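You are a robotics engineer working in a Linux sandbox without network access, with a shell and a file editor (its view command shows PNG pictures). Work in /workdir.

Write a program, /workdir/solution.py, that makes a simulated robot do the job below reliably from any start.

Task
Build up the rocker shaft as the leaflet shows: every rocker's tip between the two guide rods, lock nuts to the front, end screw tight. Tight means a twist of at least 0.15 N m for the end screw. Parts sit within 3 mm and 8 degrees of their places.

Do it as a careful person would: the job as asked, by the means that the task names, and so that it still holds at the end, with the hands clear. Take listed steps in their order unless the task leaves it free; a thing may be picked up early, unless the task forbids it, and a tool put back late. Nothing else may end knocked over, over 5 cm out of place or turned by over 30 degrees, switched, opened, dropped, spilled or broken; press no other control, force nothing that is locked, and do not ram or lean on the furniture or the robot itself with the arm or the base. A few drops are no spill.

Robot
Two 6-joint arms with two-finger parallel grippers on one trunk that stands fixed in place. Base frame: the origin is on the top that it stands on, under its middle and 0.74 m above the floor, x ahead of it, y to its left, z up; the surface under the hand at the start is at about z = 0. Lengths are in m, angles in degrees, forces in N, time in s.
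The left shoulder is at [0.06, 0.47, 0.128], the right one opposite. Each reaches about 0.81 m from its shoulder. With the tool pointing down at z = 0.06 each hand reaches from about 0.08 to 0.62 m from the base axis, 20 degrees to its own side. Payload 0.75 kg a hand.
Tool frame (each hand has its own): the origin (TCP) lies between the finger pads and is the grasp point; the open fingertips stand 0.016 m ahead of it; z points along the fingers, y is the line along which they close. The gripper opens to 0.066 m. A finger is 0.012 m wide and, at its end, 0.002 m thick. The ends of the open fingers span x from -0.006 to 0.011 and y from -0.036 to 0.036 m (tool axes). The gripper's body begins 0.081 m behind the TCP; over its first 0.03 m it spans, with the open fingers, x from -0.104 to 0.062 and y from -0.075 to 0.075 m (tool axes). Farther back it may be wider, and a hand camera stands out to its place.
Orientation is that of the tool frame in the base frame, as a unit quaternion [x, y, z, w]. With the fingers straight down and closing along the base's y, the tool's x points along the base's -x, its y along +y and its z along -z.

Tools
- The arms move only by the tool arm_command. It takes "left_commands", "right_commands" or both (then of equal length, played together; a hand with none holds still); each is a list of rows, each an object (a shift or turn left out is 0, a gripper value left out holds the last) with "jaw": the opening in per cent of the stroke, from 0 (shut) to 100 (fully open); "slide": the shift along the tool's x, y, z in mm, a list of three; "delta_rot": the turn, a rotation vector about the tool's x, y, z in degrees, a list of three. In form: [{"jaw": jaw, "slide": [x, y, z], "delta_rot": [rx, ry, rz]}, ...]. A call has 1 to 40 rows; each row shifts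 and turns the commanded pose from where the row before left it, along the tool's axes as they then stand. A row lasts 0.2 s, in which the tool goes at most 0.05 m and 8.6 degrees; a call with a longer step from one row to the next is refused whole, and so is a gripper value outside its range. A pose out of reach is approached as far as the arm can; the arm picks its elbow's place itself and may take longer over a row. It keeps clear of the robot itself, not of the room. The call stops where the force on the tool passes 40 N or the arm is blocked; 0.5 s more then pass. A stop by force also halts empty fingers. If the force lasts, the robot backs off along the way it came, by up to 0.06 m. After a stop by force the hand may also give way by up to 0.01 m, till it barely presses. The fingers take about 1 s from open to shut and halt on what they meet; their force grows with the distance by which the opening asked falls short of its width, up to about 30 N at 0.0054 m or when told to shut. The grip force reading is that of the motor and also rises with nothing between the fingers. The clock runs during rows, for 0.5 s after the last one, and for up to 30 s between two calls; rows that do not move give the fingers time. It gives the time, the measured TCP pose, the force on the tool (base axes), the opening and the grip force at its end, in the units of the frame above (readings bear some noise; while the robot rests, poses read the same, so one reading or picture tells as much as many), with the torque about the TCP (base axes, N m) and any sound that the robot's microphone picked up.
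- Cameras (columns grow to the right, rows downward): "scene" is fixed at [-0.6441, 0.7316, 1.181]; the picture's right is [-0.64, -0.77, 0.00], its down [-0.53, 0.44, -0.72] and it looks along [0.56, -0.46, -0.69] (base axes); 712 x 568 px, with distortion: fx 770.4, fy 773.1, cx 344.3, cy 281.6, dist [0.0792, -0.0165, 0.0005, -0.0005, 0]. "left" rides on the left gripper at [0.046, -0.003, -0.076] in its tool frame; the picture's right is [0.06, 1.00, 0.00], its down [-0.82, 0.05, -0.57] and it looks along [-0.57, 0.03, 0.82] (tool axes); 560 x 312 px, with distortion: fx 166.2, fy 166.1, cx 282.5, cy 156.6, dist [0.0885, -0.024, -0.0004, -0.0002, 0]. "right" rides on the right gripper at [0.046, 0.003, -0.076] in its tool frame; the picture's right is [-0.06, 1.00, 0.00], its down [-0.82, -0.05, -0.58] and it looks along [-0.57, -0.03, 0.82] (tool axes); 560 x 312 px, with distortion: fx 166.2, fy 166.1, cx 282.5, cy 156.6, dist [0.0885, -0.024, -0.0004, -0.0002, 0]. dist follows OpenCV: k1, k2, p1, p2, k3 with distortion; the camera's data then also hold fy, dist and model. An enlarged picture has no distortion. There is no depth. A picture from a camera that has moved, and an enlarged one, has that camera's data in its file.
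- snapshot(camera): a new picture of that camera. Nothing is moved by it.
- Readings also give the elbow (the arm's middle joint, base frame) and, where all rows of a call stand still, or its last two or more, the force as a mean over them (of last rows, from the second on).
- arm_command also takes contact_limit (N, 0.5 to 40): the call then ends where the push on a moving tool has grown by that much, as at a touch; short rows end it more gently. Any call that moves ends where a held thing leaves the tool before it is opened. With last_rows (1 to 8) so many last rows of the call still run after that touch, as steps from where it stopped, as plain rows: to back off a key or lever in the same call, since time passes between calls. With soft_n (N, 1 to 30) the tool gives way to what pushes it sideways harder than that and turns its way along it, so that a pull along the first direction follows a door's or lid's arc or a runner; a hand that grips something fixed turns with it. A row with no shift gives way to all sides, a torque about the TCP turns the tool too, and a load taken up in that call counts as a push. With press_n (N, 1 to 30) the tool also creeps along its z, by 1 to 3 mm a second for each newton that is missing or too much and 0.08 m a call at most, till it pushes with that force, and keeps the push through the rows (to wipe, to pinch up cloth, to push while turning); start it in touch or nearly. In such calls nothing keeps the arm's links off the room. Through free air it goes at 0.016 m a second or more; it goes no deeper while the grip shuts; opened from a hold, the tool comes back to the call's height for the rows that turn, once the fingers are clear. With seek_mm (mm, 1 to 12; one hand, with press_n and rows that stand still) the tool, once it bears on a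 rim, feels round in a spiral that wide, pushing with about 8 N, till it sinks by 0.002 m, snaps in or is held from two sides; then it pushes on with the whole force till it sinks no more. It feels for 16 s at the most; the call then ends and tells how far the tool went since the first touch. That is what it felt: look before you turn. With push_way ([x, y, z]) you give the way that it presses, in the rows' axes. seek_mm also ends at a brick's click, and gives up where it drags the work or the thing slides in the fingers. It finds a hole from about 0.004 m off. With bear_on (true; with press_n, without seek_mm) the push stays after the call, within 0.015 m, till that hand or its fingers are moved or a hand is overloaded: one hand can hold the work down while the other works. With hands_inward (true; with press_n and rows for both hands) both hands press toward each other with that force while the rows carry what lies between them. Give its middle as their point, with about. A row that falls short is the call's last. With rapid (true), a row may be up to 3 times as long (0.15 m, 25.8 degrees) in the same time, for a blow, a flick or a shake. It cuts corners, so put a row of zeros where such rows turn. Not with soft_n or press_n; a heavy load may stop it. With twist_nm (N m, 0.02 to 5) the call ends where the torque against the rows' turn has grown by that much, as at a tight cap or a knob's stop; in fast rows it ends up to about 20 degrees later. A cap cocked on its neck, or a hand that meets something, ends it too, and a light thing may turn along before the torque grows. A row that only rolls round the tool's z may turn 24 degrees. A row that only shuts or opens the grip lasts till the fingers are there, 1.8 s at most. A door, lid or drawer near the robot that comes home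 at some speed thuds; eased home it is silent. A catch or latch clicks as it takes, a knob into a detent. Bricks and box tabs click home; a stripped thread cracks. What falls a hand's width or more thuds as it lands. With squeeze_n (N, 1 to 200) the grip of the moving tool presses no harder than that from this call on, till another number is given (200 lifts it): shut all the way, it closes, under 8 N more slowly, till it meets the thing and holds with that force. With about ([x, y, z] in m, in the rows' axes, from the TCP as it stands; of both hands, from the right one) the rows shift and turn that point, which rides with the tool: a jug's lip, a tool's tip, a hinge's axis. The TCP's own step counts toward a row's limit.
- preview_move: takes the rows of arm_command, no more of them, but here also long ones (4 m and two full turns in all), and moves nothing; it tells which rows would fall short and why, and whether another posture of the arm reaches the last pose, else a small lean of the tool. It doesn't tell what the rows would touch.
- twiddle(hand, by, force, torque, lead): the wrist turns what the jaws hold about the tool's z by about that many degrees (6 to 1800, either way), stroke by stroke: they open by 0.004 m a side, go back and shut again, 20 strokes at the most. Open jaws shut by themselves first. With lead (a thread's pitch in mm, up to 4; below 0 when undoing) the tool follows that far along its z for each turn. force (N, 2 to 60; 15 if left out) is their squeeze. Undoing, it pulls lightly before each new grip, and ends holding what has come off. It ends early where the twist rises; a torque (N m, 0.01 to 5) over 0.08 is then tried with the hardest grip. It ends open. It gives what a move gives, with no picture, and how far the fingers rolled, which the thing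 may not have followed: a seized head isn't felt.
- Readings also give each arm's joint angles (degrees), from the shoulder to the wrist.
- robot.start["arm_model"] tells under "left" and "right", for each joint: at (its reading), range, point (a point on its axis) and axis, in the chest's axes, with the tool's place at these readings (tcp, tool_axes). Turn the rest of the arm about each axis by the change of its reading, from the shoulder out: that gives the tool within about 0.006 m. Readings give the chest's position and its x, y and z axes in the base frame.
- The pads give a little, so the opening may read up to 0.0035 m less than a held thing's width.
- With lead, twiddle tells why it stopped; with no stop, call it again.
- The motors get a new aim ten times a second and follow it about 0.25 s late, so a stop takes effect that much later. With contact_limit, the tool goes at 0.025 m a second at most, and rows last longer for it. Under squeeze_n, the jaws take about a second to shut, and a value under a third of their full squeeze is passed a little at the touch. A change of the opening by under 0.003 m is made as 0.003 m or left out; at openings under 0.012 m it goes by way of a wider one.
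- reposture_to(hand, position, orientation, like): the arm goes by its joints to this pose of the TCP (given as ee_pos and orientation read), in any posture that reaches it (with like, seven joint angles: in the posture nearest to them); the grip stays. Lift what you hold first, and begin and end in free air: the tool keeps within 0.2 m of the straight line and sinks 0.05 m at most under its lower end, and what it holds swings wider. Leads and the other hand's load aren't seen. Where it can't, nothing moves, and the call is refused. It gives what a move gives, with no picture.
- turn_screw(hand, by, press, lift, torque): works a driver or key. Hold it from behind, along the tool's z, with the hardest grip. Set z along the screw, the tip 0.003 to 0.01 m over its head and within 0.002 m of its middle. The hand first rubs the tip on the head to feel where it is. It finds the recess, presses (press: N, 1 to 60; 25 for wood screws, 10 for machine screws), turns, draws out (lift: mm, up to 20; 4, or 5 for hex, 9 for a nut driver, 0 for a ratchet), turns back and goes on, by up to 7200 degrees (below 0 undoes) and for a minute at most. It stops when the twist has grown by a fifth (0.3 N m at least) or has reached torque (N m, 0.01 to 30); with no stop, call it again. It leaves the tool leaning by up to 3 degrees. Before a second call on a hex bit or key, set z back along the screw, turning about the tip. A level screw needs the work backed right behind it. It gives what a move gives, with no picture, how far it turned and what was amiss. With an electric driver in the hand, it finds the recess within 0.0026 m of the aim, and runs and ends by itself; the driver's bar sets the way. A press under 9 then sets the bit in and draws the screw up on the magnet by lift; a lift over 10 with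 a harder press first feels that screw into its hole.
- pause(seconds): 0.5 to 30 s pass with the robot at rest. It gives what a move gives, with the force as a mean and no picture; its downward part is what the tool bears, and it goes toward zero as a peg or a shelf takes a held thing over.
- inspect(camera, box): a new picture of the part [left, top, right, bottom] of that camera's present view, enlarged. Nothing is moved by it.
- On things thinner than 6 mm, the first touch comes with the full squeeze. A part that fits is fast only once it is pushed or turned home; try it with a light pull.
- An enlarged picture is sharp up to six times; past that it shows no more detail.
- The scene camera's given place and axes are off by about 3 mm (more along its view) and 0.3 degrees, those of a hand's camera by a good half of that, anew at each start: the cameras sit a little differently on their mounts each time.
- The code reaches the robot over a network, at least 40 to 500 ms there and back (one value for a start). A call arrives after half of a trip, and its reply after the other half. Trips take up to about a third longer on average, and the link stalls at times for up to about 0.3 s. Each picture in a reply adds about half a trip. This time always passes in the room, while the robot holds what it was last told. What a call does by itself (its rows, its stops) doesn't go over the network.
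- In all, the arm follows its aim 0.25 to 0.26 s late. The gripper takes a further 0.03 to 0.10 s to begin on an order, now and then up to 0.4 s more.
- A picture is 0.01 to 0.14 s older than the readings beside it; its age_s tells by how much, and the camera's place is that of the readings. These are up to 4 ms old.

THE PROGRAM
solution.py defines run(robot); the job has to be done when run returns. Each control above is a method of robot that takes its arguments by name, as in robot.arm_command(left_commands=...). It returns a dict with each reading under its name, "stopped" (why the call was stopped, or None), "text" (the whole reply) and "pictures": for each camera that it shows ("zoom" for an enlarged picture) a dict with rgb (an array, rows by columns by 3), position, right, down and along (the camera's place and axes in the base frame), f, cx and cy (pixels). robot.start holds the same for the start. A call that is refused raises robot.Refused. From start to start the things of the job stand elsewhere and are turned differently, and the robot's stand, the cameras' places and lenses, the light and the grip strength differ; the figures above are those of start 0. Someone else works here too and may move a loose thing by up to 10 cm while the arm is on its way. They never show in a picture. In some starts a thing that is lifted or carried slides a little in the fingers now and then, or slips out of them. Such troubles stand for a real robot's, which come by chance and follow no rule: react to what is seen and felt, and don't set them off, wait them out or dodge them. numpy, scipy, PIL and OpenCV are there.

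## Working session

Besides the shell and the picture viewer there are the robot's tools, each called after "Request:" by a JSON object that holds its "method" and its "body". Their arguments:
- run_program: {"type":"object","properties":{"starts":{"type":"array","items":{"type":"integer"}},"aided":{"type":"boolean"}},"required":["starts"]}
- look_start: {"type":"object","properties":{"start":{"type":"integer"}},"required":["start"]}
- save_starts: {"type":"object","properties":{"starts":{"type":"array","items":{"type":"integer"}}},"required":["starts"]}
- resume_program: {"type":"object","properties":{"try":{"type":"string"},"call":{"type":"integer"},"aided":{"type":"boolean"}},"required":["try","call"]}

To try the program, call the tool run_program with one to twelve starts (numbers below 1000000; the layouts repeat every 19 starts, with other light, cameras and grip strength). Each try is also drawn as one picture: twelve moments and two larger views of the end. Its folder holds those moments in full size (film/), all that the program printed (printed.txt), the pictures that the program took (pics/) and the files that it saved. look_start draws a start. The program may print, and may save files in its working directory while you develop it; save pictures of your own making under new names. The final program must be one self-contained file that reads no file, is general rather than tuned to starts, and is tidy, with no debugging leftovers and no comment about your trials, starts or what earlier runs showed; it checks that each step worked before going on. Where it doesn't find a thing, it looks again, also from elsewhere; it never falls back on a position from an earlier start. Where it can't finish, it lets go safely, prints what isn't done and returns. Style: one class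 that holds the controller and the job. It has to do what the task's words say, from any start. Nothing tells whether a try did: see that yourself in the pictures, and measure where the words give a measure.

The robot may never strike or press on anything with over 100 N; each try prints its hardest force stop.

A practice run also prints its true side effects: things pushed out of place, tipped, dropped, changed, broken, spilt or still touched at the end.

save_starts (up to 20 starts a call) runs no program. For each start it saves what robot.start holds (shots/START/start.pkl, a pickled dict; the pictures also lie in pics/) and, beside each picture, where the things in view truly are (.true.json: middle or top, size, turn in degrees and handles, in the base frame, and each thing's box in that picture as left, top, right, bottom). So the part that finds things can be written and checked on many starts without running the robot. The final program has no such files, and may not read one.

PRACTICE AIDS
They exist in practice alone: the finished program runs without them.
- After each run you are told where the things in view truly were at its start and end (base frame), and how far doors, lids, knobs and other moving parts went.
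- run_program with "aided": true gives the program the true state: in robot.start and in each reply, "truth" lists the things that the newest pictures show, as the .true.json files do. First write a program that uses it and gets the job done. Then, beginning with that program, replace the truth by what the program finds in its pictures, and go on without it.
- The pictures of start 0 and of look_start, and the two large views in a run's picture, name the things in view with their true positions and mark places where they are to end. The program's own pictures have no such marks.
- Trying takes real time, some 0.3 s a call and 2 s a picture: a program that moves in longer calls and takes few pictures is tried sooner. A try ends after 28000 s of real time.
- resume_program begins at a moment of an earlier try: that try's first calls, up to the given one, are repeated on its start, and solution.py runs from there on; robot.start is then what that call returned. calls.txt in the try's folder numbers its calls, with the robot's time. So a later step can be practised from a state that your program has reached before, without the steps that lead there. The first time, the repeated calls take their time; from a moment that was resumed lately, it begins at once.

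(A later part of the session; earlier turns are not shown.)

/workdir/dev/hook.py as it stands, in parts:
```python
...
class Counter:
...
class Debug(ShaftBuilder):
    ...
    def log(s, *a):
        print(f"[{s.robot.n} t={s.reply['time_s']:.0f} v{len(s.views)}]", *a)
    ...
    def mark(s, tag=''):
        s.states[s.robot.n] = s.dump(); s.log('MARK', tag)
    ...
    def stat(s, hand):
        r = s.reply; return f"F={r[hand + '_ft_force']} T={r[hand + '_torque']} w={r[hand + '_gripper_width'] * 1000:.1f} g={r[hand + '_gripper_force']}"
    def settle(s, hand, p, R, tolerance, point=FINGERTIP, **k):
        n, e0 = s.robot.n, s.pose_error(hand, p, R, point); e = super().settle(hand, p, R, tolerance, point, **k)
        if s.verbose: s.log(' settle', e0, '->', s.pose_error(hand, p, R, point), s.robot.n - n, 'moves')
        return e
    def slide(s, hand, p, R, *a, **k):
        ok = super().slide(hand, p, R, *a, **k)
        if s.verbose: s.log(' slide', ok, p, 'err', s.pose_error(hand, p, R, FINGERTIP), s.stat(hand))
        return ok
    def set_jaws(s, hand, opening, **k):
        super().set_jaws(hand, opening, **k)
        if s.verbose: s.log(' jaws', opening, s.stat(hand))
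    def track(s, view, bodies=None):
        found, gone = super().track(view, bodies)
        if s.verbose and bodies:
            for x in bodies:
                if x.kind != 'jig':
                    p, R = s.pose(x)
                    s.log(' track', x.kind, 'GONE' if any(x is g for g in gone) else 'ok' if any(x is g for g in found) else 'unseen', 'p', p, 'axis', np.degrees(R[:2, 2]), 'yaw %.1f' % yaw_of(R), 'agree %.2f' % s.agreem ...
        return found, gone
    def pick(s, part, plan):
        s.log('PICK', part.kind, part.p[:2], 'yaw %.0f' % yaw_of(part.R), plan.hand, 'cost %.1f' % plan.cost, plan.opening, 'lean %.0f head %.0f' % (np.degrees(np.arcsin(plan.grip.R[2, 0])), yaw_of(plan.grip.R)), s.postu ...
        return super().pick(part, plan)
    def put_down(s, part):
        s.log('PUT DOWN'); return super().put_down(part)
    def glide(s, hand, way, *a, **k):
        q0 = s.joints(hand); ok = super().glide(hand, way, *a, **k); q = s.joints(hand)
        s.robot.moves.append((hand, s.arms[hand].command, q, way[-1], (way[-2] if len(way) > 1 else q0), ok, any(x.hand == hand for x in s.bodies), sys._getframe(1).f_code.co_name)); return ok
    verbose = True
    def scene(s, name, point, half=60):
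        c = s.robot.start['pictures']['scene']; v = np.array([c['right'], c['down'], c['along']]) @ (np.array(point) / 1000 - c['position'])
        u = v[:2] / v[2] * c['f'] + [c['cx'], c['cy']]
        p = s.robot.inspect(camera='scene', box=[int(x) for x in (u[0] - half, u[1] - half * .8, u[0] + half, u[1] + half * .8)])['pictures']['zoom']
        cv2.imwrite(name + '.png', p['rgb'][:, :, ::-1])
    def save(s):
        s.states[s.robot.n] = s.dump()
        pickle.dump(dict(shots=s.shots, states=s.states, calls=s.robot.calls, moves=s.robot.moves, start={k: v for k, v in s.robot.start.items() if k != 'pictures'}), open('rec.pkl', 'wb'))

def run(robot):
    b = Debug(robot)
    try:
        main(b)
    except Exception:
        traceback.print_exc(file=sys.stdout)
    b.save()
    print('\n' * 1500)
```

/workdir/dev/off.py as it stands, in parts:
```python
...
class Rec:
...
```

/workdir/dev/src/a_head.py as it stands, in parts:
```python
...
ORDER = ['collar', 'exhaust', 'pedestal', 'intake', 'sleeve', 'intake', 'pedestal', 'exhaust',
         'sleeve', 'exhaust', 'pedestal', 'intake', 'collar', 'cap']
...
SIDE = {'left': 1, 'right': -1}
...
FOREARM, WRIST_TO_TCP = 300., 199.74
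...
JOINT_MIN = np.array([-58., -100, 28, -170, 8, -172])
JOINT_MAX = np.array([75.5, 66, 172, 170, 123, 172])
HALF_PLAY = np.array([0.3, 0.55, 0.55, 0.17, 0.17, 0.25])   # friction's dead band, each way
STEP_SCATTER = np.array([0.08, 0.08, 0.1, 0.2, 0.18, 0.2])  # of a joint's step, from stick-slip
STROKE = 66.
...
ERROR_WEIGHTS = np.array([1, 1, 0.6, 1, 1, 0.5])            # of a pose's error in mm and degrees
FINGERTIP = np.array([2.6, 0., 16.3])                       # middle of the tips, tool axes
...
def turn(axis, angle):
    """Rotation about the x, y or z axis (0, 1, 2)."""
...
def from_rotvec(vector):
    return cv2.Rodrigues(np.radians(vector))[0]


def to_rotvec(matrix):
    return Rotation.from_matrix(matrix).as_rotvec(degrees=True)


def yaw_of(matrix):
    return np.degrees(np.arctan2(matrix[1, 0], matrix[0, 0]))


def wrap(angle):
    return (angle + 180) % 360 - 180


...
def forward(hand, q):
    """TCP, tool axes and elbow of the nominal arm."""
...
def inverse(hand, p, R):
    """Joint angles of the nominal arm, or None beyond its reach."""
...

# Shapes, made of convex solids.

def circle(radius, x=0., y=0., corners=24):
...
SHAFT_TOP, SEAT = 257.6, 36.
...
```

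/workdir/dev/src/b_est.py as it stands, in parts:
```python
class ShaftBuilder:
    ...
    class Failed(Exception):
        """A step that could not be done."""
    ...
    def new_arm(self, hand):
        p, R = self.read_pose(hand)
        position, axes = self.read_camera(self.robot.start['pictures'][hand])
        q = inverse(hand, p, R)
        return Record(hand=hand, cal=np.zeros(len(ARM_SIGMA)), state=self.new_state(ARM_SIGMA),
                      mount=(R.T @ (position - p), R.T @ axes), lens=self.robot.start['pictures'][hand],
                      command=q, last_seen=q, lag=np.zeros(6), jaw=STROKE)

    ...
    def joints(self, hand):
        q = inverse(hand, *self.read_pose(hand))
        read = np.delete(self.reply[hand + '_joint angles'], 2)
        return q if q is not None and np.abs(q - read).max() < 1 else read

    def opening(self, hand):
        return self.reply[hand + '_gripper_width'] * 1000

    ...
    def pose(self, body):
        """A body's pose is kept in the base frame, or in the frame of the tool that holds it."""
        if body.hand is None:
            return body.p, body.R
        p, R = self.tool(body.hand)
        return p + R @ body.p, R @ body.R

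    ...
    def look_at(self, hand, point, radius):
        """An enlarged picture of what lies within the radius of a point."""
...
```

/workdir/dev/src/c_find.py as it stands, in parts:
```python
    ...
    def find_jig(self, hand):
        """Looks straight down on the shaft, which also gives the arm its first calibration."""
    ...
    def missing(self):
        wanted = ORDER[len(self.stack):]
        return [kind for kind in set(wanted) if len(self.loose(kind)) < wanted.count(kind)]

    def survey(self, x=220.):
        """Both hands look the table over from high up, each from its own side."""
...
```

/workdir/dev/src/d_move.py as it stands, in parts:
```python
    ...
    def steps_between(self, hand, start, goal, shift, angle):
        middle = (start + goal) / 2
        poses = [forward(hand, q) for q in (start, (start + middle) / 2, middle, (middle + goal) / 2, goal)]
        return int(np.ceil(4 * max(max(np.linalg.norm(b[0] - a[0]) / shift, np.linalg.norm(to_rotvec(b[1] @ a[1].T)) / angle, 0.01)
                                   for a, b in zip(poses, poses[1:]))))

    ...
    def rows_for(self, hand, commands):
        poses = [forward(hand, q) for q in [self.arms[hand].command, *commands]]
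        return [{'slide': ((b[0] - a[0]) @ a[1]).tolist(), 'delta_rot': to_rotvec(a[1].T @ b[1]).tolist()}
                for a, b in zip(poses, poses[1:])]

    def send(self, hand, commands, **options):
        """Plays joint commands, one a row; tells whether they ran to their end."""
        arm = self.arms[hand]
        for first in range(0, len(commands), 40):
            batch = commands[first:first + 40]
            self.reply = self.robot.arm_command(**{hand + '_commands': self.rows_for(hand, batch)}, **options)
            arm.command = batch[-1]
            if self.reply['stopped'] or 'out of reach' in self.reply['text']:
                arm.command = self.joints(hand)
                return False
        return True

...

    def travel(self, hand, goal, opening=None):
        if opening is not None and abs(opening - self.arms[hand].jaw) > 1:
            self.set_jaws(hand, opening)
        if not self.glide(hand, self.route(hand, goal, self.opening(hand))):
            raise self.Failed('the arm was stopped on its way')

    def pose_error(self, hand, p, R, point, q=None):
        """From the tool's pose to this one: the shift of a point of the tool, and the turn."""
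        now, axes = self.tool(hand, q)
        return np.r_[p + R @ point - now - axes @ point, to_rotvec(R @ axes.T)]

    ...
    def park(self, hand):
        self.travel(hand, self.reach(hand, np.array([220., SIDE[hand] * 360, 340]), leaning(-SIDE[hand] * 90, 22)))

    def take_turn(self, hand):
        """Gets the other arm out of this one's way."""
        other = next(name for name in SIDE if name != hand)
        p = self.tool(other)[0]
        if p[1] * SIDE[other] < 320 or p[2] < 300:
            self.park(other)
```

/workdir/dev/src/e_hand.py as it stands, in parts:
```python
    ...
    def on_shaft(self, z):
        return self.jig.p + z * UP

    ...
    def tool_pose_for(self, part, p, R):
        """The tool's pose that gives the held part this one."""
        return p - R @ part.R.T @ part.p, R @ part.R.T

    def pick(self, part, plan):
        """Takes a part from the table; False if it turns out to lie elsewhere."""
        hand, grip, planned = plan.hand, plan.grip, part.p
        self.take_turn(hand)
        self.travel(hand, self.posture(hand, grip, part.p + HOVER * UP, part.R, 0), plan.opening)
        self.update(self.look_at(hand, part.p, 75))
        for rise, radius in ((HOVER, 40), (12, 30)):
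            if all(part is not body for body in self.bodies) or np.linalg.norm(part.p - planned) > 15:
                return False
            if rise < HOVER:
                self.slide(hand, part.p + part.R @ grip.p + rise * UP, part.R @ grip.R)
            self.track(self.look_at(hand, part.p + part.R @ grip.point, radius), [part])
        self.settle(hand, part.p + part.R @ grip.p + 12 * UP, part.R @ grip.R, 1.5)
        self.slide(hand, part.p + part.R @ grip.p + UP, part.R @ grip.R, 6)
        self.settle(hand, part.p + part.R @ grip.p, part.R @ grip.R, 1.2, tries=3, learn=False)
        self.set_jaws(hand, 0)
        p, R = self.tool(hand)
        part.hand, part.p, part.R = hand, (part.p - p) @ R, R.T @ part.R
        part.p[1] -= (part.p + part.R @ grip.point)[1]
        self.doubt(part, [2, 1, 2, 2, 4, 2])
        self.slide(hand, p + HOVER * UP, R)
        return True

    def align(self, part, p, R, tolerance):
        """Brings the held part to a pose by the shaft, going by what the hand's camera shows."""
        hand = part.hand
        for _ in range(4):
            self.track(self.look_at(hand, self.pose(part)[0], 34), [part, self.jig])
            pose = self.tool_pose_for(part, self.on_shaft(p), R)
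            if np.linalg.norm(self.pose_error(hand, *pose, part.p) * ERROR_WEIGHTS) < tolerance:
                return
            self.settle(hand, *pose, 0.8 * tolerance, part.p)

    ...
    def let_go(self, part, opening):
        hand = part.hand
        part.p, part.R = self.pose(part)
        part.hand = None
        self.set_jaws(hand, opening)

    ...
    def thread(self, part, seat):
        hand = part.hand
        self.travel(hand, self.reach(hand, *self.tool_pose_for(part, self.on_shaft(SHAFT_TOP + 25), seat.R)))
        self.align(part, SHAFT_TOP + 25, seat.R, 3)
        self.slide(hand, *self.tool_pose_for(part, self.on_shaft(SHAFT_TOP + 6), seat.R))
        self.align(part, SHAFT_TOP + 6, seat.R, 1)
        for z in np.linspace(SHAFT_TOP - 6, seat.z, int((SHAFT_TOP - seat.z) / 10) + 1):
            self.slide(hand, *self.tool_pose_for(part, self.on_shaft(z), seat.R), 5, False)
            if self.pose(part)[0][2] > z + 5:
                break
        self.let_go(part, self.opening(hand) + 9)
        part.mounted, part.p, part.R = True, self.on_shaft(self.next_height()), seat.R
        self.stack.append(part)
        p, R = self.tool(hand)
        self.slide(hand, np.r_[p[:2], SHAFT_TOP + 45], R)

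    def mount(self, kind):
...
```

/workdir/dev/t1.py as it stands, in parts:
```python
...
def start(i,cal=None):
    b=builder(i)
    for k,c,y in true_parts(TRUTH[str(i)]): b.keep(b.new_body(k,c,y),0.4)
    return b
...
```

View /workdir/runs/014_start7/film.png

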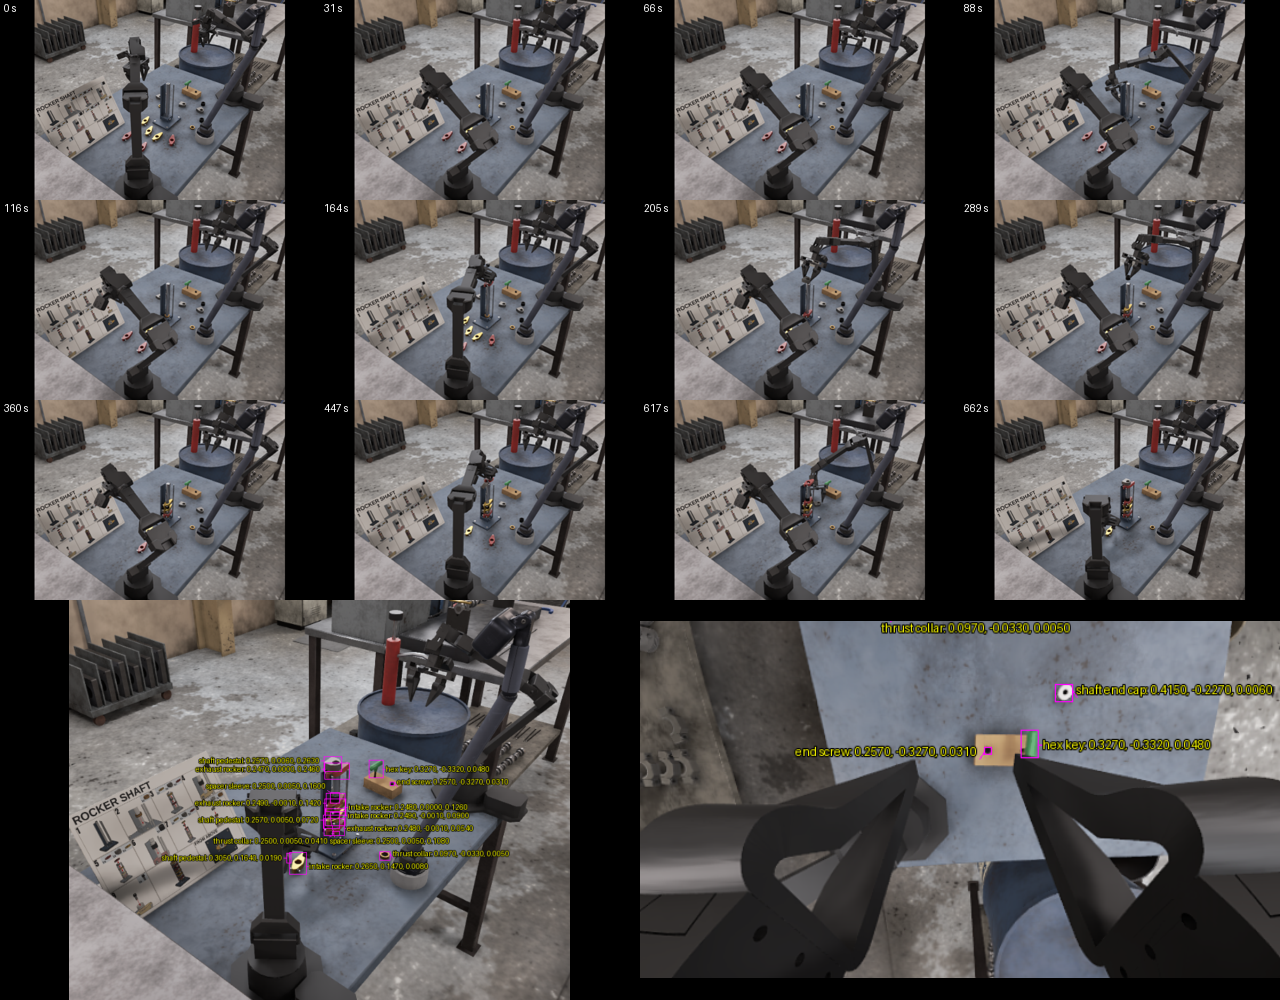

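```bash
cd /workdir/dev; cat > t8.py <<'EOF'
from off import *
import matplotlib; matplotlib.use('Agg')
EOF
python3 t8.py 2>&1 | tail -1
cat > t8.py <<'EOF'
from off import *
def levers(hand,q):
    # gravity torque (arbitrary units) on each joint from link masses
    def pot(q):
        p,R,e=forward(hand,q);w=p-R[:,2]*WRIST_TO_TCP
        return np.array([e[2],w[2],(p-R[:,2]*100)[2]])
    return np.array([(pot(q+1e-3*s)-pot(q))/np.radians(1e-3) for s in np.eye(6)])/100
for run in sys.argv[1:]:
  r=Rec(run)
  for hand in SIDE:
    M=[m for m in r.moves if m[0]==hand and m[5]]
    print(run,hand,len(M))
    for j in range(6):
        A=[];y=[]
        for _,c,q,goal,prev,ok,held,who in M:
            d=np.sign(q[j]-prev[j])
            if abs(q[j]-prev[j])<0.5 or abs(goal[j]-prev[j])<0.5 or (q[1]>5 and 225<forward(hand,q)[0][2]<280 and held) : continue
            t=levers(hand,q)[j]@[0.8,0.6,1.0]
            A.append([1,t,d,d*abs(t)]);y.append(c[j]-q[j])
        A=np.array(A);y=np.array(y);w=np.ones(len(y))
        for it in range(8):
            x=np.linalg.lstsq(A*w[:,None],y*w,rcond=1e-3)[0];e=y-A@x;w=1/np.sqrt(1+(e/0.2)**2)
        print(' J',j+1,len(y),x.round(3),'mad %.2f'%(1.48*np.median(abs(e))),'max %.2f'%abs(e).max(),'t range',A[:,1].min().round(1),A[:,1].max().round(1))
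EOF
python3 t8.py 014
```

```text
ModuleNotFoundError: No module named 'matplotlib'
014 left 111
 J 1 32 [-0.02  0.    0.25  0.  ] mad 0.31 max 3.94 t range 0.0 0.0
 J 2 50 [ 0.39  0.08 -0.2   0.11] mad 0.15 max 1.47 t range -8.4 -1.6
 J 3 50 [0.94 0.27 0.34 0.01] mad 0.33 max 1.36 t range -5.2 -3.3
 J 4 50 [ 0.55 -2.48  0.31 -2.55] mad 0.49 max 2.36 t range 0.1 0.4
 J 5 48 [ 0.07 -0.19  0.05  0.26] mad 0.23 max 1.19 t range -0.5 0.1
 J 6 52 [0.24 0.   0.11 0.  ] mad 0.60 max 2.38 t range 0.0 0.0
014 right 107
 J 1 34 [-0.23  0.    0.62  0.  ] mad 0.23 max 0.60 t range 0.0 0.0
 J 2 59 [ 0.15  0.15 -0.21  0.11] mad 0.27 max 0.69 t range -10.6 -1.6
 J 3 63 [0.2  0.   0.4  0.01] mad 0.23 max 0.93 t range -5.1 -2.9
 J 4 41 [ 1.41 -1.67  0.37 -0.92] mad 0.21 max 1.03 t range -0.0 0.4
 J 5 63 [-0.27  0.28  0.43 -0.63] mad 0.26 max 0.75 t range -0.5 0.6
 J 6 56 [-0.42  0.    0.34  0.  ] mad 0.23 max 1.10 t range 0.0 0.0
```

```bash
cd /workdir/dev; cat > t8.py <<'EOF'
from off import *
from scipy.optimize import least_squares
def levers(hand,q):
    def pot(q):
        p,R,e=forward(hand,q);w=p-R[:,2]*WRIST_TO_TCP
        return np.array([e[2],w[2],(p-R[:,2]*100)[2],(p-R[:,2]*100+R[:,0]*-30)[2]])
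    return np.array([(pot(q+1e-3*s)-pot(q))/np.radians(1e-3) for s in np.eye(6)])/100
for run in sys.argv[1:]:
  r=Rec(run)
  for hand in SIDE:
    M=[m for m in r.moves if m[0]==hand]
    stop=[i for i,m in enumerate(M) if not m[5]]
    M=M[:stop[0]] if stop else M
    M=[m for m in M if not (m[6] and 225<forward(hand,m[2])[0][2]<278)]
    p0=np.array(r.start[hand+'_ee_pos'])*1000;R0=Rotation.from_quat(r.start[hand+'_orientation']).as_matrix()
    D=np.array([np.sign(m[2]-m[4])*(abs(m[2]-m[4])>0.5)*(abs(m[3]-m[4])>0.5) for m in M]);T=np.array([levers(hand,m[2])@[0.8,0.6,1.0,0] for m in M])
    def leads(x):
        out=[]
        for m in M:
            p,R,_=forward(hand,m[1]);S=from_rotvec(x[3:6]);c=inverse(hand,p0+x[:3]+S@(p-p0),S@R);out.append(wrap(c-m[2]))
        return np.array(out)
    def res(x):
        k=x[6:].reshape(3,6);return ((leads(x)-k[0]*T-D*(k[1]+k[2]*abs(T)))*abs(D))
    s=least_squares(lambda x:np.r_[res(x).ravel(),x[6:]*0.05,x[[18,21,22,23]]*5],np.zeros(24),loss='soft_l1',f_scale=0.1);x=s.x
    print(run,hand,len(M),'shift',x[:3],'turn',x[3:6],'start cmd',p0+x[:3],to_rotvec(from_rotvec(x[3:6])@R0@turn(1,180).T),'read',p0,to_rotvec(R0@turn(1,180).T))
    print(x[6:].reshape(3,6).round(3));e=res(x);print('mad',np.array([1.48*np.median(abs(e[D[:,j]!=0,j])) for j in range(6)]),'max',abs(e).max(0))
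EOF
python3 t8.py 014
```

```text
014 left 97 shift [-1.16  1.83  6.48] turn [-0.95 -0.81 -0.07] start cmd [307.44 176.93 339.48] [-0.03 -0.12 -0.29] read [308.6 175.1 333. ] [ 0.92  0.69 -0.23]
[[ 0.    0.14  0.1   0.61  0.3  -0.  ]
 [ 0.32  0.12  0.15  0.07  0.16  0.29]
 [-0.    0.07  0.07 -0.    0.    0.  ]]
mad [0.14 0.14 0.19 0.25 0.18 0.34] max [3.81 1.46 1.16 1.51 1.29 1.5 ]
014 right 90 shift [-0.43  0.97  4.26] turn [-0.05 -0.88 -0.13] start cmd [ 299.57 -469.63  328.16] [-0.05  0.15  0.1 ] read [ 300.  -470.6  323.9] [-0.    1.03  0.23]
[[ 0.    0.12  0.13  0.39  0.41  0.  ]
 [ 0.29  0.02  0.25  0.14  0.13  0.23]
 [ 0.    0.08  0.07  0.   -0.    0.  ]]
mad [0.14 0.13 0.16 0.19 0.18 0.25] max [0.21 0.34 0.38 0.8  0.49 1.  ]
```

```bash
cd /workdir/dev; python3 - <<'EOF'
f='src/a_head.py';s=open(f).read()
s=s.replace("HALF_PLAY = np.array([0.3, 0.55, 0.55, 0.17, 0.17, 0.25])   # friction's dead band, each way\n",
"SAG = np.array([0, 0.13, 0.115, 0.45, 0.38, 0])             # how far a joint gives to its load\nPLAY = np.array([0.3, 0.07, 0.2, 0.12, 0.15, 0.25])         # friction's dead band, each way\nPLAY_BY_LOAD = np.array([0, 0.075, 0.07, 0, 0, 0])\n")
s=s.replace('''# Shapes, made of convex solids.
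''','''def gravity_load(hand, q):
    """The weight's torque on each joint, in a unit that SAG and PLAY_BY_LOAD go by."""
    def energy(angles):
        p, R, elbow = forward(hand, angles)
        return 0.8 * elbow[2] + 1.6 * p[2] - (0.6 * WRIST_TO_TCP + 100) * R[2, 2]

    return (np.array([energy(q + step) for step in 0.01 * np.eye(6)]) - energy(q)) / np.radians(1)


# Shapes, made of convex solids.
''')
open(f,'w').write(s)
f='src/b_est.py';s=open(f).read()
s=s.replace("command=q, last_seen=q, lag=np.zeros(6), jaw=STROKE)","command=None, last_seen=q, lag=np.zeros(6), play=np.zeros(6), jaw=STROKE)")
open(f,'w').write(s)
f='src/d_move.py';s=open(f).read()
old=s[s.index("    def send("):s.index("    def travel(")]
new='''    def lead(self, hand, q, direction):
        """How far its command is ahead of each joint that moves in that direction."""
        arm, load = self.arms[hand], gravity_load(hand, q)
        return SAG * load + arm.lag + direction * (PLAY + PLAY_BY_LOAD * np.abs(load) + arm.play)

    def anchor(self, hand):
        """Rows go on from the last command, so a command that isn't known is set anew."""
        q = self.joints(hand)
        self.arms[hand].command = q + self.lead(hand, q, 0)
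        p, R, _ = forward(hand, self.arms[hand].command)
        self.reply = self.robot.reposture_to(hand=hand, position=(p / 1000).tolist(), like=np.insert(q, 2, 0).tolist(),
                                             orientation=Rotation.from_matrix(R).as_quat().tolist())

    def send(self, hand, commands, **options):
        """Plays joint commands, one a row; tells whether they ran to their end."""
        arm = self.arms[hand]
        for first in range(0, len(commands), 40):
            batch = commands[first:first + 40]
            self.reply = self.robot.arm_command(**{hand + '_commands': self.rows_for(hand, batch)}, **options)
            arm.command = batch[-1]
            if self.reply['stopped'] or 'out of reach' in self.reply['text']:
                arm.command = None
                return False
        return True

    def glide(self, hand, way, speed=30., learn=True, **options):
        """Moves through these postures at up to speed mm a row, allowing for friction and sag.

        A joint only follows once its command leads it by its dead band, so each leg begins by
        taking that up. Where the joints then come to rest corrects the model of both.
        """
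        arm = self.arms[hand]
        if arm.command is None:
            self.anchor(hand)
        q, commands = self.joints(hand), [arm.command]
        for goal in way:
            direction = np.sign(goal - q) * (np.abs(goal - q) > 0.08)
            first, last = (np.where(direction, end + self.lead(hand, end, direction), commands[-1]) for end in (q, goal))
            count = self.steps_between(hand, q, goal, speed, 6)
            shares = np.arange(1, count + 1) / count
            if count > 3:
                shares = np.r_[0.4 / count, shares[:-1], 1 - 0.4 / count, 1]
            commands += [np.minimum(first + (last - first) * share, JOINT_MAX + 1) for share in shares]
            q = goal
        done = self.send(hand, commands[1:] + commands[-1:], **options)
        if done and learn:
            short = np.clip(q - self.joints(hand), -0.6, 0.6)
            arm.lag += 0.3 * np.abs(direction) * short
            arm.play += 0.15 * direction * short
        return done

'''
s=s.replace(old,new)
old=s[s.index("    def settle("):s.index("    def slide(")]
new='''    def misfit(self, hand, p, R, point):
        return np.linalg.norm(self.pose_error(hand, p, R, point) * ERROR_WEIGHTS)

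    def nudge(self, hand, p, R, point, learn=True):
        """One short move toward a pose. Each joint that moves adds scatter, so only those that pay do."""
        q = self.joints(hand)
        error = self.pose_error(hand, p, R, point, q) * ERROR_WEIGHTS
        rates = np.array([error - self.pose_error(hand, p, R, point, q + step) * ERROR_WEIGHTS
                          for step in 0.5 * np.eye(6)]).T / 0.5
        options = []
        for chosen in (list(c) for count in range(1, 7) for c in combinations(range(6), count)):
            step = np.zeros(6)
            step[chosen] = np.linalg.lstsq(rates[:, chosen], error, rcond=1e-3)[0]
            step = np.clip(q + step, JOINT_MIN - 0.5, JOINT_MAX + 0.5) - q
            scatter = np.sum((rates * STEP_SCATTER)[:, chosen] ** 2) + 0.01 * step @ step
            options.append((np.sum((error - rates @ step) ** 2) + 0.5 * scatter, step))
        if not self.glide(hand, [q + min(options, key=lambda option: option[0])[1]], 4, learn):
            raise self.Failed('the arm was stopped')

    def settle(self, hand, p, R, tolerance, point=FINGERTIP, tries=6, learn=True):
        """Brings a point of the tool to a pose close by, and gives the error that is left."""
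        for _ in range(tries):
            if self.misfit(hand, p, R, point) < tolerance:
                break
            self.nudge(hand, p, R, point, learn)
        return self.misfit(hand, p, R, point)

'''
s=s.replace(old,new)
open(f,'w').write(s)
f='src/e_hand.py';s=open(f).read()
old=s[s.index("        for z in np.linspace(SHAFT_TOP - 6"):s.index("        self.let_go(part, self.opening(hand) + 9)")]
new='''        self.set_jaws(hand, 0, squeeze_n=self.light)
        for _ in range(10):
            z = self.pose(part)[0][2]
            if z < seat.z + 3:
                break
            self.nudge(hand, *self.tool_pose_for(part, self.on_shaft(max(z - 9, seat.z)), seat.R), part.p, False)
        self.track(self.look_at(hand, self.pose(part)[0], 34), [part, self.jig])
'''
s=s.replace(old,new)
s=s.replace("        self.set_jaws(hand, 0)\n","        self.set_jaws(hand, 0, squeeze_n=200)\n")
s=s.replace("if np.linalg.norm(self.pose_error(hand, *pose, part.p) * ERROR_WEIGHTS) < tolerance:","if self.misfit(hand, *pose, part.p) < tolerance:")
open(f,'w').write(s)
f='hook.py';s=open(f).read()
s=s.replace("    verbose = True\n","""    def nudge(s, hand, p, R, point, learn=True):
        super().nudge(hand, p, R, point, learn)
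        if s.verbose and sys._getframe(1).f_code.co_name != 'settle': s.log(' nudge z %.1f' % (p + R @ point)[2], 'err', s.pose_error(hand, p, R, point), s.stat(hand))
    verbose = True
""")
s=s.replace("""    b = Debug(robot)
""","""    if 'RESUME' in globals():
        b = Debug.__new__(Debug); b.robot = Counter(robot); b.shots = []; b.views = []; b.states = {}
        b.load(base64.b85decode(RESUME[1])); b.robot.n = RESUME[0]
    else:
        b = Debug(robot)
""")
open(f,'w').write(s)
EOF
cat > res.py <<'EOF'
# res.py RUN CALL -> prints RESUME line to /workdir/dev/resume.txt
from off import *
r=Rec(sys.argv[1]);n=int(sys.argv[2])
blob=r.states[n] if n in r.states else next(s['state'] for s in r.shots if s['n']==n)
open('/workdir/dev/resume.txt','w').write('\n\nRESUME = (%d, %r)\n'%(n,base64.b85encode(blob).decode()))
EOF
cat > e2.py <<'EOF'


def main(b):
    b.light = 5
    for hand in SIDE:
        b.take_turn(hand); b.find_jig(hand); b.log('jig', b.jig.p, yaw_of(b.jig.R), b.arms[hand].cal[:9])
    b.park('right')
    b.survey()
    b.log([(x.kind[:3], x.p[:2].round(), round(yaw_of(x.R))) for x in b.bodies], b.missing())
    b.bodies = [x for x in b.bodies if x.kind != 'leaflet']
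    b.mark('surveyed')
    for kind in ORDER:
        b.mount(kind)
        b.mark('threaded')
    b.look_at('right', b.on_shaft(255), 30); b.scene('s_' + kind, b.on_shaft(150), 80)
    print('\n' * 30)
EOF
cd ..; dev/mk.sh dev/e2.py
```

```text
built
```

Request:
{"method": "run_program", "body": {"starts": [7], "aided": true}}

```text
start 7: the program ran to its end; ended at 756 s after 434 calls; force stops 0; side effects: rs stand2 was dropped, not set down; rs exhaust2 was dropped, not set down; rs intake2 was dropped, not set down; picture: runs/015_start7/film.png
truly, at the start (base frame, m): thrust collar middle [0.097, -0.033, 0.005], turned -120.0 degrees; exhaust rocker middle [0.124, 0.127, 0.008], turned -63.0 degrees; shaft pedestal middle [0.143, -0.201, 0.01], turned -114.0 degrees; intake rocker middle [0.2, 0.155, 0.008], turned -93.0 degrees; spacer sleeve middle [0.088, -0.121, 0.01], turned -106.0 degrees; intake rocker middle [0.267, 0.147, 0.008], turned -75.0 degrees; shaft pedestal middle [0.264, -0.183, 0.01], turned -77.0 degrees; exhaust rocker middle [0.211, 0.269, 0.008], turned -80.0 degrees; spacer sleeve middle [0.167, -0.272, 0.01], turned -98.0 degrees; exhaust rocker middle [0.334, 0.253, 0.008], turned -87.0 degrees; shaft pedestal middle [0.431, -0.16, 0.01], turned -104.0 degrees; intake rocker middle [0.342, 0.09, 0.008], turned -79.0 degrees; thrust collar middle [0.368, -0.086, 0.005], turned -73.0 degrees; shaft end cap middle [0.415, -0.227, 0.006], turned -56.0 degrees; end screw middle [0.257, -0.327, 0.031], turned -95.0 degrees; hex key middle [0.327, -0.332, 0.048], turned -95.0 degrees
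truly, at the end (base frame, m): thrust collar middle [0.097, -0.033, 0.005], turned -120.0 degrees; exhaust rocker middle [0.248, 0.0, 0.198], turned -95.0 degrees; shaft pedestal middle [0.257, 0.005, 0.144], turned -90.0 degrees; intake rocker middle [0.249, -0.001, 0.126], turned -92.0 degrees; spacer sleeve middle [0.25, 0.005, 0.18], turned 144.0 degrees; intake rocker middle [0.249, -0.001, 0.234], turned -91.0 degrees; shaft pedestal middle [0.257, 0.005, 0.216], turned -91.0 degrees; exhaust rocker middle [0.249, -0.001, 0.162], turned -90.0 degrees; spacer sleeve middle [0.25, 0.005, 0.108], turned 119.0 degrees; exhaust rocker middle [0.249, -0.001, 0.054], turned -89.0 degrees; shaft pedestal middle [0.257, 0.005, 0.072], turned -90.0 degrees; intake rocker middle [0.249, -0.001, 0.09], turned -90.0 degrees; thrust collar middle [0.25, 0.005, 0.041], turned -150.0 degrees; shaft end cap middle [0.415, -0.227, 0.006], turned -56.0 degrees; end screw middle [0.257, -0.327, 0.031], turned -95.0 degrees; hex key middle [0.327, -0.332, 0.048], turned -95.0 degrees
, -1.2] T=[-0.06, -0.07, -0.17] w=48.3 g=0.0
Traceback (most recent call last):
  File "solution.py", line 1361, in run
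    main(b)
    ~~~~^^^
  File "solution.py", line 1378, in main
    b.mount(kind)
    ~~~~~~~^^^^^^
  File "solution.py", line 1252, in mount
    if self.pick(part, plan):
       ~~~~~~~~~^^^^^^^^^^^^
  File "solution.py", line 1334, in pick
    return super().pick(part, plan)
           ~~~~~~~~~~~~^^^^^^^^^^^^
  File "solution.py", line 1175, in pick
    self.travel(hand, self.posture(hand, grip, part.p + HOVER * UP, part.R, 0), plan.opening)
    ~~~~~~~~~~~^^^^^^^^^^^^^^^^^^^^^^^^^^^^^^^^^^^^^^^^^^^^^^^^^^^^^^^^^^^^^^^^^^^^^^^^^^^^^^
  File "solution.py", line 1008, in travel
    if not self.glide(hand, self.route(hand, goal, self.opening(hand))):
                            ~~~~~~~~~~^^^^^^^^^^^^^^^^^^^^^^^^^^^^^^^^
  File "solution.py", line 945, in route
    raise self.Failed('no clear way for the arm')
<run_path>.ShaftBuilder.Failed: no clear way for the arm
```

```bash
cd /workdir; grep -v '^$' runs/015_start7/printed.txt | grep -E 'PICK|PUT|nudge|jaws [0-9]|heard|\[[0-9]+ [a-z_]+\]' | grep -v 'jaws [456][0-9]\.[05] F' | cut -c1-170 | sed 's/T=\[[^]]*\]//' | head -150
```

```text
[42 t=70 v28] PICK collar [373.46 -88.29] yaw -3 right cost 0.6 48.0 lean 30 head 165 [38.53 48.76 58.68 25.86 93.02 51.76]
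[51 t=89 v31]  jaws 0 F=[2.9, 0.8, 3.3]  w=26.7 g=25.9
[60 t=104 v35]  jaws 0 F=[6.3, 13.0, 6.1]  w=27.3 g=7.2
[61 t=106 v35]  nudge z 254.5 err [-0.41  0.34 -1.3  -0.08  0.19  0.05] F=[4.7, 10.3, 5.5]  w=27.3 g=6.7
[62 t=108 v35]  nudge z 246.8 err [ 1.04 -0.2  -3.86 -0.57 -0.12 -0.03] F=[-0.8, 1.4, -0.1]  w=27.3 g=5.4
[63 t=109 v35]  nudge z 241.7 err [ 0.93 -0.1  -1.19 -0.31 -0.13 -0.21] F=[3.0, 6.7, 6.1]  w=27.3 g=5.4
[64 t=111 v35]  nudge z 233.9 err [ 0.87 -0.31 -1.24 -0.13  0.12 -0.41] F=[3.8, 6.5, 5.7]  w=27.3 g=5.1
[65 t=113 v35]  nudge z 226.1 err [ 0.91  0.04 -1.38 -0.1   0.07 -0.19] F=[2.8, 8.6, 4.5]  w=27.3 g=5.1
[66 t=114 v35]  nudge z 224.0 err [ 1.18 -0.3  -1.45  0.21 -0.17  0.07] F=[-0.3, 1.0, 5.1]  w=27.3 g=5.6
   [68 arm_command]  heard: thud
[68 t=117 v36]  jaws 36.3 F=[1.9, 2.7, 0.9]  w=36.3 g=0.0
[69 t=120 v36] PICK exhaust [336.56 255.45] yaw -87 left cost 1.4 50.5 lean 30 head -0 [ 22.47   5.67 133.36  44.66  36.66  75.81]
[78 t=137 v39]  jaws 0 F=[0.2, 1.0, 4.0]  w=30.7 g=25.9
[87 t=152 v43]  jaws 0 F=[6.8, -11.5, 4.8]  w=30.9 g=5.8
[88 t=154 v43]  nudge z 254.4 err [-1.06 -0.92 -1.29  0.48  0.05 -0.29] F=[5.8, -11.0, 5.4]  w=30.9 g=5.7
[89 t=156 v43]  nudge z 246.7 err [-0.01 -0.82 -1.72  0.46  0.37 -0.37] F=[4.8, -8.1, 7.2]  w=30.9 g=5.8
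[90 t=158 v43]  nudge z 239.5 err [-0.19 -1.18  0.17 -0.88  0.11 -0.17] F=[0.1, 1.4, 3.8]  w=30.9 g=6.0
[91 t=159 v43]  nudge z 230.3 err [-0.43 -0.98  0.61 -0.29  0.17 -0.29] F=[5.8, -9.2, 4.4]  w=30.9 g=6.1
[92 t=161 v43]  nudge z 224.0 err [-0.2  -0.97 -1.88 -0.29  0.12 -0.48] F=[5.2, -8.2, 3.9]  w=30.9 g=6.3
   [94 arm_command]  heard: thud
[94 t=162 v44]  jaws 39.900000000000006 F=[4.0, -7.4, 2.6]  w=39.9 g=0.1
[95 t=165 v44] PICK pedestal [ 431.05 -160.41] yaw -104 right cost 1.5 62.5 lean 30 head 180 [ 28.95  22.98 104.81  37.79  39.25 105.45]
[104 t=183 v47]  jaws 0 F=[-2.2, -1.7, 2.2]  w=42.0 g=25.5
[116 t=201 v52]  jaws 0 F=[5.5, 10.7, 3.6]  w=42.4 g=5.3
[117 t=203 v52]  nudge z 253.5 err [ 0.72  0.18 -0.55 -0.16  0.16 -0.06] F=[8.5, 11.5, 5.6]  w=42.4 g=5.5
[118 t=204 v52]  nudge z 245.0 err [ 1.7   0.02 -2.59 -0.24  0.45 -0.15] F=[5.1, 8.4, 4.4]  w=42.4 g=6.5
[119 t=206 v52]  nudge z 238.6 err [ 1.57 -0.37  1.12 -0.12 -0.13  0.43] F=[4.4, 9.2, 4.0]  w=42.4 g=6.3
[120 t=207 v52]  nudge z 234.0 err [ 1.5  -0.28  1.14  0.22  0.22 -0.06] F=[-1.8, 1.7, 3.2]  w=42.4 g=6.3
   [122 arm_command]  heard: thud
[122 t=210 v53]  jaws 51.4 F=[0.0, -2.4, -0.9]  w=51.4 g=0.0
[123 t=212 v53] PICK intake [345.46  93.69] yaw -78 left cost 1.5 50.5 lean 30 head -0 [ 46.92  18.48 113.29  32.47  25.98 117.82]
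[132 t=229 v56]  jaws 0 F=[0.8, 0.3, 4.7]  w=30.7 g=25.7
[146 t=251 v60]  jaws 0 F=[-3.6, 4.0, -1.1]  w=30.9 g=5.7
[147 t=252 v60]  nudge z 251.9 err [ 0.56 -0.63 -3.14  0.26  0.27 -0.04] F=[6.5, -10.4, 6.3]  w=30.9 g=6.0
[148 t=254 v60]  nudge z 246.0 err [-0.24 -0.16 -3.22  0.59  0.31 -0.55] F=[5.0, -8.3, 6.6]  w=30.9 g=5.7
[149 t=256 v60]  nudge z 240.3 err [-0.11 -0.19 -5.47  0.18  0.4   0.08] F=[1.4, 0.9, 7.6]  w=30.9 g=5.8
[150 t=258 v60]  nudge z 236.7 err [-0.23 -0.91  4.79 -0.65  0.05 -0.09] F=[0.9, -1.6, 3.4]  w=30.9 g=5.3
[151 t=259 v60]  nudge z 224.0 err [ 0.03 -0.85 -0.47 -0.38  0.42  0.31] F=[7.4, -12.2, 2.6]  w=30.9 g=5.9
   [153 arm_command]  heard: thud
[153 t=261 v61]  jaws 39.900000000000006 F=[4.7, -9.2, 1.6]  w=39.9 g=0.2
[154 t=263 v61] PICK sleeve [ 174.25 -275.22] yaw -4 right cost 0.0 46.0 lean 30 head -120 [ 57.23  13.09 120.97   1.77  79.31   0.24]
[164 t=284 v64]  jaws 0 F=[-2.2, -1.8, 1.7]  w=25.0 g=26.0
[171 t=299 v67]  jaws 0 F=[7.2, 13.2, 6.5]  w=25.4 g=6.8
[172 t=301 v67]  nudge z 253.6 err [ 1.18 -0.83 -0.77  0.01  0.46 -0.37] F=[7.5, 11.1, 7.0]  w=25.4 g=6.9
[173 t=302 v67]  nudge z 245.4 err [ 1.07 -0.59 -0.58  0.03  0.12  0.28] F=[5.0, 9.7, 5.8]  w=25.4 g=7.1
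[174 t=304 v67]  nudge z 237.0 err [ 0.74 -0.48  1.    0.21  0.04  0.09] F=[3.1, 7.7, 5.9]  w=25.4 g=7.3
[175 t=306 v67]  nudge z 227.0 err [ 0.89 -0.06 -0.84  0.13  0.25  0.3 ] F=[4.6, 13.6, 5.2]  w=25.4 g=6.9
[176 t=307 v67]  nudge z 224.0 err [ 0.94 -0.32 -1.59 -0.12  0.3   0.4 ] F=[5.7, 12.1, 4.4]  w=25.4 g=6.7
   [178 arm_command]  heard: thud
[178 t=310 v68]  jaws 34.4 F=[1.5, 2.1, 1.4]  w=34.4 g=0.0
[179 t=312 v68] PICK intake [204.85 156.81] yaw -93 left cost 1.7 50.5 lean 24 head -0 [ 58.06   1.51 136.04  28.86  25.67 116.08]
[189 t=330 v71]  jaws 0 F=[0.7, -0.6, 4.3]  w=30.7 g=26.0
[198 t=345 v75]  jaws 0 F=[2.2, -5.0, -0.4]  w=30.9 g=5.7
[199 t=346 v75]  nudge z 254.8 err [ 0.47 -0.76 -0.81  0.18  0.07  0.27] F=[6.9, -12.6, 6.6]  w=30.9 g=6.8
[200 t=348 v75]  nudge z 246.7 err [-0.07 -0.87 -2.68  0.19  0.21  0.16] F=[4.8, -8.8, 4.1]  w=30.9 g=6.0
[201 t=350 v75]  nudge z 240.3 err [-0.22 -1.09 -1.47 -0.08  0.08 -0.04] F=[3.8, -5.4, 5.7]  w=30.9 g=6.2
[202 t=351 v75]  nudge z 232.8 err [-0.36 -1.3   0.7  -0.39 -0.05  0.07] F=[4.0, -5.9, 5.5]  w=30.9 g=6.0
[203 t=353 v75]  nudge z 224.0 err [-0.38 -1.27 -1.48 -0.48 -0.01 -0.17] F=[6.8, -10.1, 3.6]  w=30.9 g=6.2
   [205 arm_command]  heard: thud
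[205 t=355 v76]  jaws 39.900000000000006 F=[6.1, -12.2, 4.2]  w=39.9 g=0.1
[206 t=357 v76] PICK pedestal [ 142.96 -201.32] yaw -114 right cost 4.5 62.5 lean 24 head 180 [  72.16  -11.07  149.94   -9.28   20.82 -166.  ]
[216 t=386 v79]  jaws 0 F=[2.6, -0.5, 1.6]  w=42.0 g=26.0
[235 t=420 v85]  jaws 0 F=[2.7, 5.4, -1.9]  w=42.4 g=5.9
[236 t=422 v85]  nudge z 257.7 err [-1.09  1.18  0.31 -0.04  0.09 -0.09] F=[7.3, 13.0, 6.0]  w=42.4 g=5.8
[237 t=424 v85]  nudge z 248.5 err [ 1.84  1.48 -5.23 -0.47  0.01 -0.13] F=[1.0, 1.8, 1.8]  w=42.6 g=6.5
[238 t=426 v85]  nudge z 244.7 err [ 1.82  0.62 -1.63  0.33 -0.25 -0.59] F=[-1.4, 0.3, 5.4]  w=42.6 g=6.2
[239 t=427 v85]  nudge z 237.3 err [ 1.69  0.27 -7.05 -0.95  0.1  -0.46] F=[5.6, 12.9, 6.8]  w=42.4 g=6.5
[240 t=429 v85]  nudge z 235.4 err [ 1.59  0.12 -5.44 -0.77  0.09 -0.38] F=[-0.2, 0.8, 6.9]  w=42.6 g=6.6
[241 t=431 v85]  nudge z 231.9 err [ 1.54  0.19 -3.86 -0.01 -0.28 -0.45] F=[1.1, 3.2, 6.6]  w=42.6 g=6.9
[242 t=432 v85]  nudge z 229.0 err [ 1.43  0.16  2.05  0.53 -0.63 -0.28] F=[-1.1, 1.9, 4.1]  w=42.6 g=7.1
   [244 arm_command]  heard: thud
[244 t=434 v86]  jaws 51.6 F=[2.2, 3.7, 2.8]  w=51.7 g=0.0
[245 t=437 v86] PICK exhaust [213.7  270.88] yaw -79 left cost 2.5 50.5 lean 24 head -0 [ 41.67 -15.24 154.46  31.54  25.24 110.93]
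[257 t=457 v89]  jaws 0 F=[1.4, -2.6, 0.4]  w=30.7 g=25.8
[271 t=479 v93]  jaws 0 F=[4.0, -8.8, 1.7]  w=30.9 g=6.5
[272 t=480 v93]  nudge z 255.4 err [ 1.04  0.58 -1.76  0.35  0.11  0.37] F=[6.7, -12.9, 6.2]  w=30.9 g=5.7
[273 t=482 v93]  nudge z 248.2 err [-0.35 -0.56 -3.98  0.27  0.16  0.21] F=[3.6, -8.8, 4.5]  w=30.9 g=6.2
[274 t=484 v93]  nudge z 243.2 err [-0.3  -0.47 -5.1   0.6   0.25 -0.12] F=[2.9, -7.3, 8.9]  w=30.9 g=6.0
[275 t=485 v93]  nudge z 239.3 err [-0.33 -1.   -0.98 -0.45 -0.41  0.17] F=[-3.5, 4.4, 1.8]  w=30.9 g=6.5
[276 t=487 v93]  nudge z 231.3 err [-0.41 -0.8  -1.87 -0.19  0.05  0.38] F=[5.4, -10.0, 5.7]  w=30.9 g=5.6
[277 t=489 v93]  nudge z 224.2 err [-0.52 -0.82 -4.08 -0.12  0.1   0.23] F=[5.1, -8.5, 6.1]  w=30.9 g=6.1
[278 t=490 v93]  nudge z 224.0 err [-0.58 -0.83 -2.15 -0.19  0.12 -0.05] F=[6.2, -9.1, 4.7]  w=30.9 g=5.5
[280 t=492 v94]  jaws 39.900000000000006 F=[5.0, -9.9, 4.0]  w=39.9 g=0.0
[281 t=494 v94] PICK sleeve [  94.72 -124.67] yaw -5 right cost 0.5 46.0 lean 30 head -165 [ 67.22  20.82 108.03  27.54  73.07  43.49]
[291 t=514 v97]  jaws 0 F=[1.5, 3.5, 2.9]  w=24.8 g=26.4
[304 t=535 v101]  jaws 0 F=[-6.1, -10.8, -7.8]  w=25.4 g=6.9
[305 t=537 v101]  nudge z 255.2 err [ 0.21 -1.27 -0.2   0.1   0.07 -0.2 ] F=[2.5, 4.8, 6.6]  w=25.4 g=6.9
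[306 t=539 v101]  nudge z 246.4 err [ 0.86 -0.74 -2.87 -0.5   0.41  0.05] F=[6.4, 11.7, 5.2]  w=25.4 g=6.3
[307 t=540 v101]  nudge z 240.3 err [ 0.81 -0.46 -2.42 -0.31  0.41  0.13] F=[3.9, 10.4, 5.9]  w=25.4 g=6.3
[308 t=542 v101]  nudge z 233.7 err [ 0.69 -0.62 -1.45 -0.23  0.21  0.57] F=[5.3, 10.4, 5.8]  w=25.4 g=6.0
[309 t=544 v101]  nudge z 226.2 err [ 0.8  -0.56 -0.74 -0.14  0.35  0.43] F=[3.4, 9.5, 5.2]  w=25.4 g=7.0
[311 t=546 v102]  jaws 34.4 F=[2.2, 3.1, 3.1]  w=34.4 g=0.0
[312 t=549 v102] PICK exhaust [126.31 128.6 ] yaw -63 left cost 13.4 54.0 lean 36 head -30 [ 73.29  -1.11 146.09  80.27  10.65  78.56]
[325 t=572 v105]  jaws 0 F=[0.1, -4.3, 0.2]  w=31.1 g=26.1
[341 t=595 v110]  jaws 0 F=[5.6, -8.7, 0.7]  w=31.5 g=6.1
[342 t=597 v110]  nudge z 254.4 err [-0.19 -0.16 -2.53  0.26  0.36  0.45] F=[6.2, -14.1, 5.8]  w=31.5 g=6.4
[343 t=599 v110]  nudge z 248.0 err [-1.16 -0.55  0.02  0.15 -0.11 -0.1 ] F=[5.7, -10.6, 5.3]  w=31.5 g=6.0
[344 t=600 v110]  nudge z 239.0 err [-1.31 -0.71 -0.27  0.01 -0.11 -0.18] F=[4.9, -6.2, 4.4]  w=31.5 g=6.6
[345 t=602 v110]  nudge z 230.3 err [-1.03 -1.02  0.14 -0.21 -0.11 -0.07] F=[4.0, -5.9, 4.9]  w=31.5 g=6.1
[346 t=604 v110]  nudge z 224.0 err [-1.31 -0.92  2.82 -0.41  0.03 -0.01] F=[1.8, -3.7, 1.0]  w=31.5 g=6.7
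[349 t=609 v111] PICK pedestal [ 262.41 -187.63] yaw -77 right cost 1.2 58.0 lean 30 head -90 [42.83 29.4  93.06 15.59 87.2  24.36]
[359 t=629 v114]  jaws 0 F=[-2.3, -0.6, 3.5]  w=37.6 g=26.5
[361 t=631 v115] PUT DOWN
[366 t=641 v116]  jaws 57.6 F=[1.6, 2.7, 3.2]  w=57.5 g=0.0
[368 t=643 v117] PICK pedestal [ 295.6  -174.75] yaw -41 right cost 0.8 62.5 lean 30 head 180 [ 34.57  21.45 107.05  33.55  66.48  56.8 ]
[377 t=659 v120]  jaws 0 F=[-6.5, -3.8, 0.3]  w=42.0 g=25.3
[398 t=690 v125]  jaws 0 F=[-6.4, -9.7, -7.5]  w=42.4 g=6.2
[399 t=692 v125]  nudge z 254.2 err [ 0.29 -1.77 -0.17 -0.01 -0.07 -0.08] F=[-1.0, 1.0, 2.6]  w=42.4 g=5.5
[400 t=694 v125]  nudge z 245.4 err [ 0.86 -1.14 -1.95 -0.27  0.31  0.08] F=[7.4, 12.9, 5.1]  w=42.4 g=5.9
[401 t=695 v125]  nudge z 238.4 err [ 0.97 -0.32 -3.75 -0.19  0.36  0.25] F=[6.6, 11.9, 5.7]  w=42.4 g=5.4
[402 t=697 v125]  nudge z 234.0 err [ 0.92 -0.44 -1.6  -0.33  0.37  0.25] F=[6.2, 11.6, 5.8]  w=42.4 g=5.8
[404 t=700 v126]  jaws 51.4 F=[1.5, 2.9, 2.1]  w=51.4 g=0.0
[405 t=702 v126] PICK intake [270.89 149.94] yaw -75 left cost 2.0 50.5 lean 24 head -0 [ 53.     5.72 130.15  19.34  23.15 136.84]
[414 t=719 v129]  jaws 0 F=[-1.5, 2.1, 2.7]  w=30.7 g=26.5
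[424 t=736 v133]  jaws 0 F=[0.1, 0.7, -6.0]  w=30.9 g=6.5
[425 t=738 v133]  nudge z 256.8 err [ 0.17  0.26 -0.49 -0.14 -0.04 -0.34] F=[7.5, -13.5, 5.0]  w=30.9 g=5.7
[426 t=740 v133]  nudge z 248.3 err [-0.18 -0.43 -6.6   0.72  0.58 -0.48] F=[6.8, -11.8, 7.2]  w=30.9 g=6.0
[427 t=741 v133]  nudge z 245.9 err [-0.29 -0.97 -1.6  -0.11  0.27 -0.45] F=[2.8, -3.0, 8.4]  w=30.9 g=6.3
[428 t=743 v133]  nudge z 238.6 err [-0.28 -0.85  2.29 -0.43 -0.02 -0.24] F=[0.0, 0.5, 5.7]  w=30.9 g=5.6
[429 t=745 v133]  nudge z 227.3 err [-0.29 -1.02 -1.65  0.09  0.21  0.01] F=[4.7, -11.0, 3.6]  w=30.9 g=5.8
[431 t=747 v134]  jaws 39.900000000000006 F=[5.9, -12.2, 4.0]  w=39.9 g=0.2
[432 t=749 v134] PICK collar [102.95 -36.29] yaw -1 right cost 1.1 48.0 lean 30 head 150 [ 68.66  22.84 105.64  38.85  55.09  75.12]
```

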